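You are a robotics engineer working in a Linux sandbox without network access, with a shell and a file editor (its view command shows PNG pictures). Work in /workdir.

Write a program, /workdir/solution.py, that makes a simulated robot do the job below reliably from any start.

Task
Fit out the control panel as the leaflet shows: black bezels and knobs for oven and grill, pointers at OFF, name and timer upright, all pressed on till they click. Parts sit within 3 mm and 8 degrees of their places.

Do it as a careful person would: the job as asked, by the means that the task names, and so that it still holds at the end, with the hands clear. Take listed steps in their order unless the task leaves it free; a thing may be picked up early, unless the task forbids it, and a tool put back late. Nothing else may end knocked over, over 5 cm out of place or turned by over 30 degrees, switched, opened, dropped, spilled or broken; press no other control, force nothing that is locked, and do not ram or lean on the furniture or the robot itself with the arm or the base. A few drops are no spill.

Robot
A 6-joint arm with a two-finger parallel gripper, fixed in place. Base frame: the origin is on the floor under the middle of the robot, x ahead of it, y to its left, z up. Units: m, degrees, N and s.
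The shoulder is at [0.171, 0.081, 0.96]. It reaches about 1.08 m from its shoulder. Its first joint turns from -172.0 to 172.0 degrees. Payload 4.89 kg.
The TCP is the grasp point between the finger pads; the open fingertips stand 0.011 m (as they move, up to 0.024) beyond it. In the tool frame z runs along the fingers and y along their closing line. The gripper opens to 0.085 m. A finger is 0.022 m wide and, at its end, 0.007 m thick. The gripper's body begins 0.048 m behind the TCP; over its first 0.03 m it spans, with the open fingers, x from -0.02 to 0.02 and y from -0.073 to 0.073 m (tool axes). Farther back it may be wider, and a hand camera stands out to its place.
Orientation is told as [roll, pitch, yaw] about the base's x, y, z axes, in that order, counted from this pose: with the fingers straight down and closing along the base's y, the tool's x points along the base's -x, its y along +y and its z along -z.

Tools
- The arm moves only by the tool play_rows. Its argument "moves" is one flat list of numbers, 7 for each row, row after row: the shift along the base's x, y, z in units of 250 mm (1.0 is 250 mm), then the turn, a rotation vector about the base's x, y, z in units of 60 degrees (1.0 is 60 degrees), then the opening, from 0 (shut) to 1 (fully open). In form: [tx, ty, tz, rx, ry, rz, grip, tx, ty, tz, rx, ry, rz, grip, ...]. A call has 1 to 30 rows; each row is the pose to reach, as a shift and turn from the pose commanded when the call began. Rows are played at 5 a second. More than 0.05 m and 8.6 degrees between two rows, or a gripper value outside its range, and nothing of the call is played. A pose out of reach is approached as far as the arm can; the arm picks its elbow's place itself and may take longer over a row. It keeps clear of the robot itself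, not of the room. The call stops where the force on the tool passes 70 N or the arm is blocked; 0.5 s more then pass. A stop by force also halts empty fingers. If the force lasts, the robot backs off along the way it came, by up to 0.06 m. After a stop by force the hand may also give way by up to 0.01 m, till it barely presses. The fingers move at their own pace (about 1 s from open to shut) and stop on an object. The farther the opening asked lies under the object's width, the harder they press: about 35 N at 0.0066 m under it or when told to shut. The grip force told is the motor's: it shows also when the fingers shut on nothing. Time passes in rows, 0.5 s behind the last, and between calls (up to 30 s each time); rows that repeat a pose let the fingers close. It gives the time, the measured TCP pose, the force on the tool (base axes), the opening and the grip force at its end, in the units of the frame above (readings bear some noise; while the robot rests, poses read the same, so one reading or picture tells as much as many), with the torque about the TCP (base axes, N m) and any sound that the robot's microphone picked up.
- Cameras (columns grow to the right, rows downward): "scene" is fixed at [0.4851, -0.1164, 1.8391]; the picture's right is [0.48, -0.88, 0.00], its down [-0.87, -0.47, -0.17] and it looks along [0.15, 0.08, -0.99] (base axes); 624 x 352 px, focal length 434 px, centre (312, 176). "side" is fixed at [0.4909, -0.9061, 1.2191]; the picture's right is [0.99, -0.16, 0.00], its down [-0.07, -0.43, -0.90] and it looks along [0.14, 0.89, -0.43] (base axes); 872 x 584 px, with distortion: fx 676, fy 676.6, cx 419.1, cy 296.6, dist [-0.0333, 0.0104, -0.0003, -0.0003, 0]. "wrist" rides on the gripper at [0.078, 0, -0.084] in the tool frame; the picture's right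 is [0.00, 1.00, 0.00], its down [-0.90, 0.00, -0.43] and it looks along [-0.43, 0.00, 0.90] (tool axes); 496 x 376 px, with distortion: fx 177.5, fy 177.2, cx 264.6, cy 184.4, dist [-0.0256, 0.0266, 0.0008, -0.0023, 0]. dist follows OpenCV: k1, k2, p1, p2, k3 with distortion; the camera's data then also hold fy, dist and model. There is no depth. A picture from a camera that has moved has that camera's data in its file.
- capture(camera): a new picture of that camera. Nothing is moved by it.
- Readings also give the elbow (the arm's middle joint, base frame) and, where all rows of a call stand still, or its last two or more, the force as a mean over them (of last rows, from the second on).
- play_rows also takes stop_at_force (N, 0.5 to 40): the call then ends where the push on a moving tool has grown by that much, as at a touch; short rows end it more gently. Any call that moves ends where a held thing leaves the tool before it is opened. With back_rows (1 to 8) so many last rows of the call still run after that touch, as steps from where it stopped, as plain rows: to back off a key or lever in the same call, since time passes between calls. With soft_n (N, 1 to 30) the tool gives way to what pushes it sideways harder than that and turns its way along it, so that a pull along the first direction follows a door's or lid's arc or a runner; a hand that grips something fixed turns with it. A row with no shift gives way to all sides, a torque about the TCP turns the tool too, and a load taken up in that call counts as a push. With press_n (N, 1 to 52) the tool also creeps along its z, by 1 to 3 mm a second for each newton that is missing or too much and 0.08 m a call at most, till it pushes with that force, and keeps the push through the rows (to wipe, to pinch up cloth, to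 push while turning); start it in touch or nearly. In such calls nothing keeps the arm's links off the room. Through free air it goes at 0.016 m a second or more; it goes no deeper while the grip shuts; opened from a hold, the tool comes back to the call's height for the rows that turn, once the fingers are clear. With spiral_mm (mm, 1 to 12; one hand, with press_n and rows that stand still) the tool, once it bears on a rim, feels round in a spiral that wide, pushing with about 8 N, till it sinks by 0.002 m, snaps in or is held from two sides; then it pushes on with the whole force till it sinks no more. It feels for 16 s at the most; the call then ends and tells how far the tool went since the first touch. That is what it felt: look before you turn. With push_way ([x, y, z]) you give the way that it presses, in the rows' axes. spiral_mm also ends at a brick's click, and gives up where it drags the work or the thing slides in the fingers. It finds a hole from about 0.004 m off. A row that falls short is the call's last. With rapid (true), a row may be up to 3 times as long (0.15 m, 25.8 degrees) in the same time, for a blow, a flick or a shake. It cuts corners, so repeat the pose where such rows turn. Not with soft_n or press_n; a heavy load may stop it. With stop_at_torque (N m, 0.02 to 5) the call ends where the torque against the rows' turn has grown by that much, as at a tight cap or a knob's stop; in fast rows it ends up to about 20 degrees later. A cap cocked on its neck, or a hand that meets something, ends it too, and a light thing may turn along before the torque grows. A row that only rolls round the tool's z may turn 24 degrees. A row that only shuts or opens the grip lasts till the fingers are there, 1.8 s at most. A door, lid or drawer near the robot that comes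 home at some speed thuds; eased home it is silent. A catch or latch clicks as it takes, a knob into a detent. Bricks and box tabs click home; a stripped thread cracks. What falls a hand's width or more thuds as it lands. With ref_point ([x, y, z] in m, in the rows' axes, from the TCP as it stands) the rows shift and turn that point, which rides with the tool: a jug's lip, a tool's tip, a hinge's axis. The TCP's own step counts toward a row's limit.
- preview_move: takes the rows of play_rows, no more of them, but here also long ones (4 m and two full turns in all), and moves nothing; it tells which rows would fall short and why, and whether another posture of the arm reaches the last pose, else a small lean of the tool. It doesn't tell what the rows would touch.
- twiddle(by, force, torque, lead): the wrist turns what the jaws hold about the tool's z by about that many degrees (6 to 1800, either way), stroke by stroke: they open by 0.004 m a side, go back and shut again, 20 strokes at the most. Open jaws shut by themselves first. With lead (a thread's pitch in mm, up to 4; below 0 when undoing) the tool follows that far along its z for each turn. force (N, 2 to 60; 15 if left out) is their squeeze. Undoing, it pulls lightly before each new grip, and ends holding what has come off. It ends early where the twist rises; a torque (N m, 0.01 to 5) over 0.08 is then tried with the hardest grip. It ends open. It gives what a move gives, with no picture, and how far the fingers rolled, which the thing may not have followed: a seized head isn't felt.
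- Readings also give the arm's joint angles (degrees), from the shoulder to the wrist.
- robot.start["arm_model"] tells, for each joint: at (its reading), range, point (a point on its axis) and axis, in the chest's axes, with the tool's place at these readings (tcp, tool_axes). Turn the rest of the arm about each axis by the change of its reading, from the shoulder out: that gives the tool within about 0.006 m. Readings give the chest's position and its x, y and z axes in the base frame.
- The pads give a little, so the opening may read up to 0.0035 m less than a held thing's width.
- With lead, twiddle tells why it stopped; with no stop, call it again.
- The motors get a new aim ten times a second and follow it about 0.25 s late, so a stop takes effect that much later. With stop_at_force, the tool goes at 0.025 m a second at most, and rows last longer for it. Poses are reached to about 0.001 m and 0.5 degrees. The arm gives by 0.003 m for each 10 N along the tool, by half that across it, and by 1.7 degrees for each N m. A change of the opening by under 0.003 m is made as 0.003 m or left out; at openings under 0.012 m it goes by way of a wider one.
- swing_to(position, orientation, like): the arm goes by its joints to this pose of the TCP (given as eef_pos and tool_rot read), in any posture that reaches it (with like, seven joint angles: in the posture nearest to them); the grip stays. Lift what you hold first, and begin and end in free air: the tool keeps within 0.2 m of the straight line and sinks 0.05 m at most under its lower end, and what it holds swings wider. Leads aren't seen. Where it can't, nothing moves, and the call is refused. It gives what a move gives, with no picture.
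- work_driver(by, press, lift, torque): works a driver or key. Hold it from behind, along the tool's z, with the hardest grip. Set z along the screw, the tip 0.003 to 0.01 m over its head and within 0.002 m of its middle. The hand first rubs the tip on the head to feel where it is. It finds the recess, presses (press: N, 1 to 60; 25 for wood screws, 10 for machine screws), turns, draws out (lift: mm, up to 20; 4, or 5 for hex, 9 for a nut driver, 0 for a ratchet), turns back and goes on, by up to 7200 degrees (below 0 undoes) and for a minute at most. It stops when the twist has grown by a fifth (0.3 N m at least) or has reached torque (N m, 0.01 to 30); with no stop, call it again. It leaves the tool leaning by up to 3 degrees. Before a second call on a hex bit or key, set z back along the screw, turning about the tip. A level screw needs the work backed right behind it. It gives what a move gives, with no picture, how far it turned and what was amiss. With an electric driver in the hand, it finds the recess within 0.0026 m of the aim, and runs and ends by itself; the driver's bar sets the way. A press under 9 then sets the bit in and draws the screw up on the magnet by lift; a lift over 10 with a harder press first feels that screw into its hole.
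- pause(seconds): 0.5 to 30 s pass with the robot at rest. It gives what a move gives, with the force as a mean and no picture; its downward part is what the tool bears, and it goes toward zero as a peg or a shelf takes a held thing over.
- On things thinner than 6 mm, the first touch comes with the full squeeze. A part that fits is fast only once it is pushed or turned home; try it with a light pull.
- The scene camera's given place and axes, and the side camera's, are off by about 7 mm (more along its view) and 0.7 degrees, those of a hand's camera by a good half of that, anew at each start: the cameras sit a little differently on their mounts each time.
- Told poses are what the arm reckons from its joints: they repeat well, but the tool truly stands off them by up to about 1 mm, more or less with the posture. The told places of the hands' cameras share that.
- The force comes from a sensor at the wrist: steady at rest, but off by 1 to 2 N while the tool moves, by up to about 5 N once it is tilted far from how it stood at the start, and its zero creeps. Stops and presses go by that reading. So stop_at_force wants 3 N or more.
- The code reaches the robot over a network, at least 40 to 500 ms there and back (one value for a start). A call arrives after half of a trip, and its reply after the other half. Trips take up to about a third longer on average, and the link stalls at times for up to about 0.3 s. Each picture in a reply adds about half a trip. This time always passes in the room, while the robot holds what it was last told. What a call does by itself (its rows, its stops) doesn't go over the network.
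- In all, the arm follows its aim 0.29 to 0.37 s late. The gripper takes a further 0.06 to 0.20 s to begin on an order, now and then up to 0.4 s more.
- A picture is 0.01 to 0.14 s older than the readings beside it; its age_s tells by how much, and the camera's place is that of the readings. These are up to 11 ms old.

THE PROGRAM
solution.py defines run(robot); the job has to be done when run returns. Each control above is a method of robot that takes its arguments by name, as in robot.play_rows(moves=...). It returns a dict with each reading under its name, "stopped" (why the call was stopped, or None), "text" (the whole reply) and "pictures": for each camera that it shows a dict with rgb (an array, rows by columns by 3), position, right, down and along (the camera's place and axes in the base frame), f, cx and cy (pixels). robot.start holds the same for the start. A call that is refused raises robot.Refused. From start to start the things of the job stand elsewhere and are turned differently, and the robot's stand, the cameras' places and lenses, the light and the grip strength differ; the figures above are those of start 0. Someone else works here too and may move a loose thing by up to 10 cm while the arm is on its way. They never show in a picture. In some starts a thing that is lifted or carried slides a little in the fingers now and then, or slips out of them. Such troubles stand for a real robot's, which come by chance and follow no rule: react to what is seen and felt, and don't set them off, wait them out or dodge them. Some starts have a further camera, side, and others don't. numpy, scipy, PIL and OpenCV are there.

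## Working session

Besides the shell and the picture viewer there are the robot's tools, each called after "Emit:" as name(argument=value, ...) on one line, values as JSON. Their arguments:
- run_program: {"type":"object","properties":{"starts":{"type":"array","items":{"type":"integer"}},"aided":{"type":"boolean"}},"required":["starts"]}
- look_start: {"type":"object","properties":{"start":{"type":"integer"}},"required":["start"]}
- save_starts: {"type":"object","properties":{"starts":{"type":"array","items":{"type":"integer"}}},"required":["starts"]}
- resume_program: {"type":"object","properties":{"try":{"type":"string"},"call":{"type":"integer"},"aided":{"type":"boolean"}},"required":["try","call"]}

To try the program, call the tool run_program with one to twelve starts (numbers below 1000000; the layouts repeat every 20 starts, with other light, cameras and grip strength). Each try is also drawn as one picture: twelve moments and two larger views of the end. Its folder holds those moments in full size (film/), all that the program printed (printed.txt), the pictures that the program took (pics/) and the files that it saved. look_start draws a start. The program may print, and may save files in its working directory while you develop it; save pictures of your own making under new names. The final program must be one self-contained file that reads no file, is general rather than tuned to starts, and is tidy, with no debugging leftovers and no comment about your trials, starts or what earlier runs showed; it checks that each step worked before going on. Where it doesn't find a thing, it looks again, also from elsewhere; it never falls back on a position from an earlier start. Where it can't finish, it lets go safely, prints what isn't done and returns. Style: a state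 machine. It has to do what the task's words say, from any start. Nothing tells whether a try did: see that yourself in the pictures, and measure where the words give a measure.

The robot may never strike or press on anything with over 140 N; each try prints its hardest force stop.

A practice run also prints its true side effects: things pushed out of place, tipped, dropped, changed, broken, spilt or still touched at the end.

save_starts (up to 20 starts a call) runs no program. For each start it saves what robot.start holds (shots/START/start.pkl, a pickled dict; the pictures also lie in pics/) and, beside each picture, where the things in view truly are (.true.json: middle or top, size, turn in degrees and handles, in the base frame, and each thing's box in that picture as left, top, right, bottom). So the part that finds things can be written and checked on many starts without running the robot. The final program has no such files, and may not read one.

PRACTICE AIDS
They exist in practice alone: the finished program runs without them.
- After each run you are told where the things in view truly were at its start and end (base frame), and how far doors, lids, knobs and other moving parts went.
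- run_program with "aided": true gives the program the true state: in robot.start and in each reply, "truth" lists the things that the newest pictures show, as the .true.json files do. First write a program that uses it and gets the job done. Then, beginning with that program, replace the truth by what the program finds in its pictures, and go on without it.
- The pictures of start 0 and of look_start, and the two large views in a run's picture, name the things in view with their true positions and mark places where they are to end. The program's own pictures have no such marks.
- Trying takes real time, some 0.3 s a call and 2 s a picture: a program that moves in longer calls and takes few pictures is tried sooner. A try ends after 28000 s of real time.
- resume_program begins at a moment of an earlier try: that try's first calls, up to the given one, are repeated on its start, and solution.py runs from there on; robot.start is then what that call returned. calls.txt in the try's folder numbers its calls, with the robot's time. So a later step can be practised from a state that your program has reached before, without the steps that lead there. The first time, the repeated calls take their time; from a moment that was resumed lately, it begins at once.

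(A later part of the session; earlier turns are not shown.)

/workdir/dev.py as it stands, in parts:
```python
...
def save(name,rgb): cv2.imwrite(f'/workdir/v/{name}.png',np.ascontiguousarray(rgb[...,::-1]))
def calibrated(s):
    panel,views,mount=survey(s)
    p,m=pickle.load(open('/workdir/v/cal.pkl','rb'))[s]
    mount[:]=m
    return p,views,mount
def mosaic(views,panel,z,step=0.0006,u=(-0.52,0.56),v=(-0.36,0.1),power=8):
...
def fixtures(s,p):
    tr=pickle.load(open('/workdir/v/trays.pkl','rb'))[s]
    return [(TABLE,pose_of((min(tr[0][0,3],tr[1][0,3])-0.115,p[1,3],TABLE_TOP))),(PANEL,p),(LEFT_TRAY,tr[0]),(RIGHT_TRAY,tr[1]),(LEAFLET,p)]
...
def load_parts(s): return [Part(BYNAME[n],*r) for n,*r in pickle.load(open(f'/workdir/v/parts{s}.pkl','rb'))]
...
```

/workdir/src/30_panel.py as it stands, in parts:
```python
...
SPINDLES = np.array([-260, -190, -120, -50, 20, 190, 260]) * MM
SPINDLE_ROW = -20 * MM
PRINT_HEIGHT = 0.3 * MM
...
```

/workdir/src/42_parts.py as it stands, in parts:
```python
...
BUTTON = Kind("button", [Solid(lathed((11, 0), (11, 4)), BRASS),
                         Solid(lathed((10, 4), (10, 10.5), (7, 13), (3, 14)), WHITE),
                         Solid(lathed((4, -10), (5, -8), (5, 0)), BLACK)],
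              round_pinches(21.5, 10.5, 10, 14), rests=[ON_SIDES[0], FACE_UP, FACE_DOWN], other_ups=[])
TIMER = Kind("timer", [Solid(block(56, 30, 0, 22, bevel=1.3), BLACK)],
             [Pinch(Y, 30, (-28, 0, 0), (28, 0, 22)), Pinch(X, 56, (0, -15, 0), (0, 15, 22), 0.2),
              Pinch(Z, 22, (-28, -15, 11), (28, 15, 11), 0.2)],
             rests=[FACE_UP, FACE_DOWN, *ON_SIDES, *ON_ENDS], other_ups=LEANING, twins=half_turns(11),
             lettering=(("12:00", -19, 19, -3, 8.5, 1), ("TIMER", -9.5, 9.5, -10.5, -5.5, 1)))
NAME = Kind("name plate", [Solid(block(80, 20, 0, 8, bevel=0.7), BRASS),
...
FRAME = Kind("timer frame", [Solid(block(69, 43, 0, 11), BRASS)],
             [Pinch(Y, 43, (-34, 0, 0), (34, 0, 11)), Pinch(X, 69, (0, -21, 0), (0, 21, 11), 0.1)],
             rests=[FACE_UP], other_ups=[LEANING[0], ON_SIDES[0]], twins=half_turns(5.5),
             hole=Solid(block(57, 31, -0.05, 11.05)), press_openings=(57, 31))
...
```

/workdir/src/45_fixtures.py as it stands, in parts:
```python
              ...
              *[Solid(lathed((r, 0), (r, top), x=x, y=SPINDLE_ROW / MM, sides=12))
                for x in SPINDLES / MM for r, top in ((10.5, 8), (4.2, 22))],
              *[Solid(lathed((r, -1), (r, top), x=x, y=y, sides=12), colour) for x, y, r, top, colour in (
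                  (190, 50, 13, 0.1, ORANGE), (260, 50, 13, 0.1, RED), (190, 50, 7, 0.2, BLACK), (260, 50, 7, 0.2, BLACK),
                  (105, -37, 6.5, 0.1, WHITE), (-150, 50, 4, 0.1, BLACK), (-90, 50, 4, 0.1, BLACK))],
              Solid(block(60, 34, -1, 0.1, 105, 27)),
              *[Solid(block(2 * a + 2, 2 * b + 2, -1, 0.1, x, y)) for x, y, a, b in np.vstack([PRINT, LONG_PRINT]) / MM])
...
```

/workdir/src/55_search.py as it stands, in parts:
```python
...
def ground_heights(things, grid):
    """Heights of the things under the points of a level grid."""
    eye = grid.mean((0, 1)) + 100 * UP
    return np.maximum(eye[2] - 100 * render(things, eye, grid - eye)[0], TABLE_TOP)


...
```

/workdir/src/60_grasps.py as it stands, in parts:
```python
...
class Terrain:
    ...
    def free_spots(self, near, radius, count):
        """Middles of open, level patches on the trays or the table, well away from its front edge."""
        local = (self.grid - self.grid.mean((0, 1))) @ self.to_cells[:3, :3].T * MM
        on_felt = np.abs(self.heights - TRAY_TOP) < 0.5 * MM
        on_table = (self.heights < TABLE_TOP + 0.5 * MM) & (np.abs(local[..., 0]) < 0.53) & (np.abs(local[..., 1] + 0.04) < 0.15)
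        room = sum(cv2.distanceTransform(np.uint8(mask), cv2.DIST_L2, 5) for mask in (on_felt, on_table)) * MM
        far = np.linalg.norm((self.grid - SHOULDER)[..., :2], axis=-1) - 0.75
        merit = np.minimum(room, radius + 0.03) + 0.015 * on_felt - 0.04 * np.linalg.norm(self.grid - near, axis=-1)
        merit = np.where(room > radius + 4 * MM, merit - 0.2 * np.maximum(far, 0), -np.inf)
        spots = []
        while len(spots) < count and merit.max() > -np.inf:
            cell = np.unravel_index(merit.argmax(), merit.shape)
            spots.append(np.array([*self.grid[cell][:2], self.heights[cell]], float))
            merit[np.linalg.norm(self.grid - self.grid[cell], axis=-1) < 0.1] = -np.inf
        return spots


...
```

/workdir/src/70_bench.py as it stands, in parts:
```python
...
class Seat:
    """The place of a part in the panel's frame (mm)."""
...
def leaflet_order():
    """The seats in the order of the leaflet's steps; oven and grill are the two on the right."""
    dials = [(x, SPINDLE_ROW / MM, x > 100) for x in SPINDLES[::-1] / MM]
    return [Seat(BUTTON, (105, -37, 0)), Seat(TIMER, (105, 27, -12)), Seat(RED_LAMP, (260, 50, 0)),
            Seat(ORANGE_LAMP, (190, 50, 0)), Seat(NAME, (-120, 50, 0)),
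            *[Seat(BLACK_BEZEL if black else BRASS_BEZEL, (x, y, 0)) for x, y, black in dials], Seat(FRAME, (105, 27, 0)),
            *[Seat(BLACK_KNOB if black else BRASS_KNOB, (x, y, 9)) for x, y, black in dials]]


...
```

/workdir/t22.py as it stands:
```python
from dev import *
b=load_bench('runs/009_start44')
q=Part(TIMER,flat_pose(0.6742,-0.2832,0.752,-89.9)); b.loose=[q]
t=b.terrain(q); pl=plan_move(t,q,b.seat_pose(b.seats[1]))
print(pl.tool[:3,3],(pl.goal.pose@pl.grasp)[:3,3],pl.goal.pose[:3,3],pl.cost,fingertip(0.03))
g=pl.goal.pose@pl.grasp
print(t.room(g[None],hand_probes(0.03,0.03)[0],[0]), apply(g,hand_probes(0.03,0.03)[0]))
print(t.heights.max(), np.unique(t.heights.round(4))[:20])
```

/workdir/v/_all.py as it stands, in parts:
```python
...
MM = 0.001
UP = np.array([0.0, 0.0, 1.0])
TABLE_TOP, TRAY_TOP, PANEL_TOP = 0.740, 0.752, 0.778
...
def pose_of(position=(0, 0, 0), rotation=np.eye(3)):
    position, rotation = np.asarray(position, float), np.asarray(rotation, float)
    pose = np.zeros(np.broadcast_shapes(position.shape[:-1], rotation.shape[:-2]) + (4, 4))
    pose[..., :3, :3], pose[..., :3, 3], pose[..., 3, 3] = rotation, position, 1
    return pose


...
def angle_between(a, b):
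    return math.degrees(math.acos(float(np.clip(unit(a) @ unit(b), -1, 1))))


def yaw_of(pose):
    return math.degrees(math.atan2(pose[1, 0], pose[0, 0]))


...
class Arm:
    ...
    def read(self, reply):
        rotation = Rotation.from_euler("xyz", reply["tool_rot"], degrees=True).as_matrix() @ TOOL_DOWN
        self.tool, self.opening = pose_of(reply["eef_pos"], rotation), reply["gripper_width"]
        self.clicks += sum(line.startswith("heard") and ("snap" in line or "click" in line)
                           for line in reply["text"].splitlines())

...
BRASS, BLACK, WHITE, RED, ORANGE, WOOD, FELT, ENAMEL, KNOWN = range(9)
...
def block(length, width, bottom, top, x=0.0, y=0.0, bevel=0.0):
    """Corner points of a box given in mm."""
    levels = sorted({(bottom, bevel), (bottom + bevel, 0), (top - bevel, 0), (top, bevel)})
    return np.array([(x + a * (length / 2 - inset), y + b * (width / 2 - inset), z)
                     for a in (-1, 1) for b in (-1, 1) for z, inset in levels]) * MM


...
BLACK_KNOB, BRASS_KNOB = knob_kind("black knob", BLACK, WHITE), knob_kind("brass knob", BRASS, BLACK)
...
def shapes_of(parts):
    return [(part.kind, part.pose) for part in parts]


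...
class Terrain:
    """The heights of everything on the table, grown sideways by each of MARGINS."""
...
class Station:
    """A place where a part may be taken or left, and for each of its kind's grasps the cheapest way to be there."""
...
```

```bash
cd /workdir; export OMP_NUM_THREADS=1 OPENBLAS_NUM_THREADS=1; python3 - <<'EOF'
import re
def sub(f,a,b,n=1):
    s=open(f).read(); assert a in s,(f,a); open(f,'w').write(s.replace(a,b))
sub('src/55_search.py',"eye = grid.mean((0, 1)) + 100 * UP","eye = (grid[0, 0] + grid[-1, -1]) / 2 + 100 * UP")
sub('src/60_grasps.py',"local = (self.grid - self.grid.mean((0, 1))) @","local = (self.grid - (self.grid[0, 0] + self.grid[-1, -1]) / 2) @")
sub('src/30_panel.py',"SPINDLE_ROW = -20 * MM","SPINDLE_ROW = -21.8 * MM")
sub('src/70_bench.py',"Seat(BUTTON, (105, -37, 0)), Seat(TIMER, (105, 27, -12))","Seat(BUTTON, (105, -39.4, 0)), Seat(TIMER, (105, 25.6, -12))")
sub('src/70_bench.py',"Seat(FRAME, (105, 27, 0))","Seat(FRAME, (105, 25.6, 0))")
sub('src/45_fixtures.py',"(105, -37, 6.5, 0.1, WHITE)","(105, -39.4, 6.5, 0.1, WHITE)")
sub('src/45_fixtures.py',"block(60, 34, -1, 0.1, 105, 27)","block(60, 34, -1, 0.1, 105, 25.6)")
sub('src/45_fixtures.py',"((10.5, 8), (4.2, 22))","((10.5, 5), (4.2, 22))")
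sub('src/42_parts.py','''("TIMER", -9.5, 9.5, -10.5, -5.5, 1)))''','''("TIMER", -9.5, 9.5, -10.5, -5.5, 1)), clicks=False)''')
EOF
cat t17.py; python3 t22.py | head -4
```

```text
from dev import *
def lean(t): return angle_between(t[:3,2],-UP)
for k in KINDS:
    t=time.time(); n=[len(grasps_for(k,p)[0]) for p in k.pinches]
    if len(sys.argv)==2: print(k.name,n,round(time.time()-t,1))
for s in map(int,sys.argv[1:]):
    p,_=pickle.load(open('v/cal.pkl','rb'))[s]; fx=fixtures(s,p); parts=[q for q in load_parts(s) if q.convincing]; done=[]; t0=time.time(); out=[]
    for k,u,v,z in SEATS:
        seat=p@pose_of(np.array([u,v,z])*MM)
        q=max((q for q in parts if q.kind is k),key=lambda q:q.middle[2]); parts.remove(q); txt=k.name+':'
        ter=Terrain(p,fx+shapes_of(parts)+done)
        for step in range(4):
            pl=plan_move(ter,q,seat)
            if pl is None: txt+=' NONE'; break
            g=pl.goal.pose@pl.grasp
            txt+=f" [p{k.pinches.index(pl.pinch)} c{pl.cost:.1f} t{angle_between(q.pose[:3,2],UP):.0f} l{lean(pl.tool):.0f}>{lean(g):.0f} o{(pl.start.opening*1000-pl.pinch.width):.0f}"+(f" r{(pl.goal.pose[2,3]-seat[2,3])*1000:.0f}]" if pl.goal.seated else "]")
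            if pl.goal.seated: break
            q=Part(k,pl.goal.pose)
        if step or pl is None or pl.cost>3.2 or len(sys.argv)==2: out.append(txt)
        done.append((k,seat))
    print(s,round(time.time()-t0),' | '.join(out),flush=True)
[ 0.6742     -0.2832      0.78999293] [ 0.85172687 -0.13920744  0.80399293] [ 0.85172687 -0.13920744  0.766     ] 1.0492481409983585 0.023742929074907652
[[0.00215375]] [[ 0.83699415 -0.15056291  0.78025293]
 [ 0.86698557 -0.14984567  0.78025293]
 [ 0.83646817 -0.1285692   0.78025293]
```

```bash
cd /workdir; export OMP_NUM_THREADS=1 OPENBLAS_NUM_THREADS=1; sed -i 's/for k,u,v,z in SEATS:/for k,(u,v,z) in [(x.kind,x.place) for x in leaflet_order()]:/' t17.py; (python3 t17.py 0 1 2 3 4 5 6 7 8 9 > v/p1.txt 2>&1 & python3 t17.py 10 11 12 13 14 15 16 17 18 19 > v/p2.txt 2>&1; wait); cat v/p1.txt v/p2.txt
```

```text
0 53 button: [p0 c8.3 t180 l30>60 o8] [p0 c3.8 t90 l45>45 o12 r5] | timer: [p1 c6.4 t90 l0>0 o12] [p1 c4.6 t90 l52>38 o12] [p0 c1.1 t0 l0>0 o12 r0] | red lamp: [p2 c8.7 t90 l15>0 o8] [p0 c4.2 t90 l52>38 o12 r5]
1 28 button: [p1 c11.8 t180 l0>0 o12] [p0 c7.9 t180 l52>37 o12] [p0 c3.8 t90 l45>45 o12 r5] | red lamp: [p0 c6.5 t90 l45>45 o8 r5] | brass knob: [p0 c2.9 t0 l0>0 o12] [p0 c1.0 t0 l0>0 o12 r0]
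2 18 orange lamp: [p3 c11.0 t90 l0>0 o12] [p0 c4.2 t90 l52>38 o12 r5] | brass knob: [p0 c2.9 t0 l0>0 o12] [p0 c0.9 t0 l0>0 o12 r0]
3 20 red lamp: [p1 c9.2 t90 l23>22 o8] [p0 c4.6 t90 l38>52 o12 r5]
4 20 red lamp: [p0 c6.7 t90 l0>0 o12] [p0 c4.2 t90 l52>38 o12 r5]
5 19 red lamp: [p3 c12.0 t90 l10>15 o5] [p0 c4.2 t90 l52>38 o12 r5] | name plate: [p1 c3.0 t0 l8>8 o5] [p1 c1.2 t0 l8>8 o5 r0] | black knob: [p0 c3.2 t30 l7>22 o12] [p0 c0.9 t0 l8>8 o12 r0]
6 24 button: [p0 c6.5 t90 l0>0 o12] [p0 c3.7 t90 l45>45 o12 r5] | red lamp: [p1 c9.0 t90 l8>8 o8] [p0 c4.2 t90 l52>38 o12 r5]
7 20 red lamp: [p0 c6.6 t90 l0>0 o12] [p0 c4.2 t90 l52>38 o12 r5]
8 18 red lamp: [p0 c6.5 t90 l0>0 o12] [p0 c4.2 t90 l52>38 o12 r5] | name plate: [p1 c5.8 t48 l16>60 o5] [p1 c1.6 t0 l15>15 o5 r0]
9 31 button: [p0 c12.5 t180 l15>15 o12] [p0 c7.8 t180 l52>37 o12] [p0 c3.7 t90 l45>45 o12 r5] | orange lamp: [p5 c11.9 t90 l15>15 o12] [p0 c4.2 t90 l52>38 o12 r5]
10 17 red lamp: [p0 c5.0 t90 l30>60 o12 r5]
11 19 red lamp: [p0 c5.0 t90 l30>60 o12 r5] | orange lamp: [p3 c10.1 t90 l0>0 o12] [p0 c4.2 t90 l52>38 o12 r5]
12 31 orange lamp: [p0 c6.5 t90 l0>0 o12] [p0 c4.2 t90 l52>38 o12 r5] | name plate: [p1 c11.6 t180 l0>0 o5] [p1 c9.4 t180 l45>45 o5] [p1 c4.1 t90 l38>53 o5 r4] | black knob: NONE
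13 16 
14 23 button: [p0 c8.4 t180 l37>52 o12] [p0 c3.8 t90 l30>60 o12 r4]
15 16 
16 20 orange lamp: [p0 c7.5 t90 l0>0 o8] [p0 c4.6 t90 l38>52 o12 r5] | name plate: [p0 c5.7 t12 l13>22 o8] [p1 c1.6 t0 l15>15 o5 r2]
17 22 red lamp: [p0 c6.7 t90 l0>0 o12] [p0 c4.2 t90 l52>38 o12 r5] | orange lamp: [p3 c12.0 t90 l10>15 o5] [p0 c4.2 t90 l52>38 o12 r5]
18 17 timer: [p1 c3.6 t90 l38>53 o12 r4] | red lamp: [p0 c4.6 t90 l38>52 o12 r5] | orange lamp: [p0 c5.3 t90 l30>60 o8 r5] | name plate: [p0 c3.8 t45 l41>15 o12 r0]
19 20 red lamp: [p2 c8.2 t90 l0>0 o12] [p0 c4.2 t90 l52>38 o12 r5]
```

```bash
cd /workdir; export OMP_NUM_THREADS=1 OPENBLAS_NUM_THREADS=1; cat > t22.py <<'EOF'
from dev import *
s=12
p,views,m=calibrated(s); fx=fixtures(s,p); parts=[q for q in load_parts(s) if q.convincing]
print(p[:3,3],yaw_of(p))
ks=[q for q in parts if q.kind is BLACK_KNOB]
for q in ks:
    print(q.middle,angle_between(q.pose[:3,2],UP),yaw_of(q.pose),q.level,q.colour,q.edges)
    ter=Terrain(p,fx+shapes_of([x for x in parts if x is not q and 'knob' in x.kind.name]))
    print('start',Station(ter,q.kind,q.pose[None]).costs.min())
    for u in (260,190): print(u,Station(ter,q.kind,(p@pose_of(np.array([u,-21.8,9])*MM))[None],seated=True).costs.min())
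save('a',mosaic(views[1:],p,TRAY_TOP+0.005,0.0007))
EOF
python3 t22.py
```

```text
[ 0.92507159 -0.06511562  0.778     ] -91.03273707043816
[ 0.6926424  -0.5111771   0.76128002] 33.380241939633656 138.62976522028677 False 0.777939748764038 0.457404854338438
start inf
260 0.019887736067175865
190 0.01704522967338562
[ 0.69607105 -0.20939586  0.76605   ] 0.0 -55.83913275143682 True 0.687899112701416 0.5384817137406349
start 0.04427077993750572
260 0.019887736067175865
190 0.01704522967338562
```

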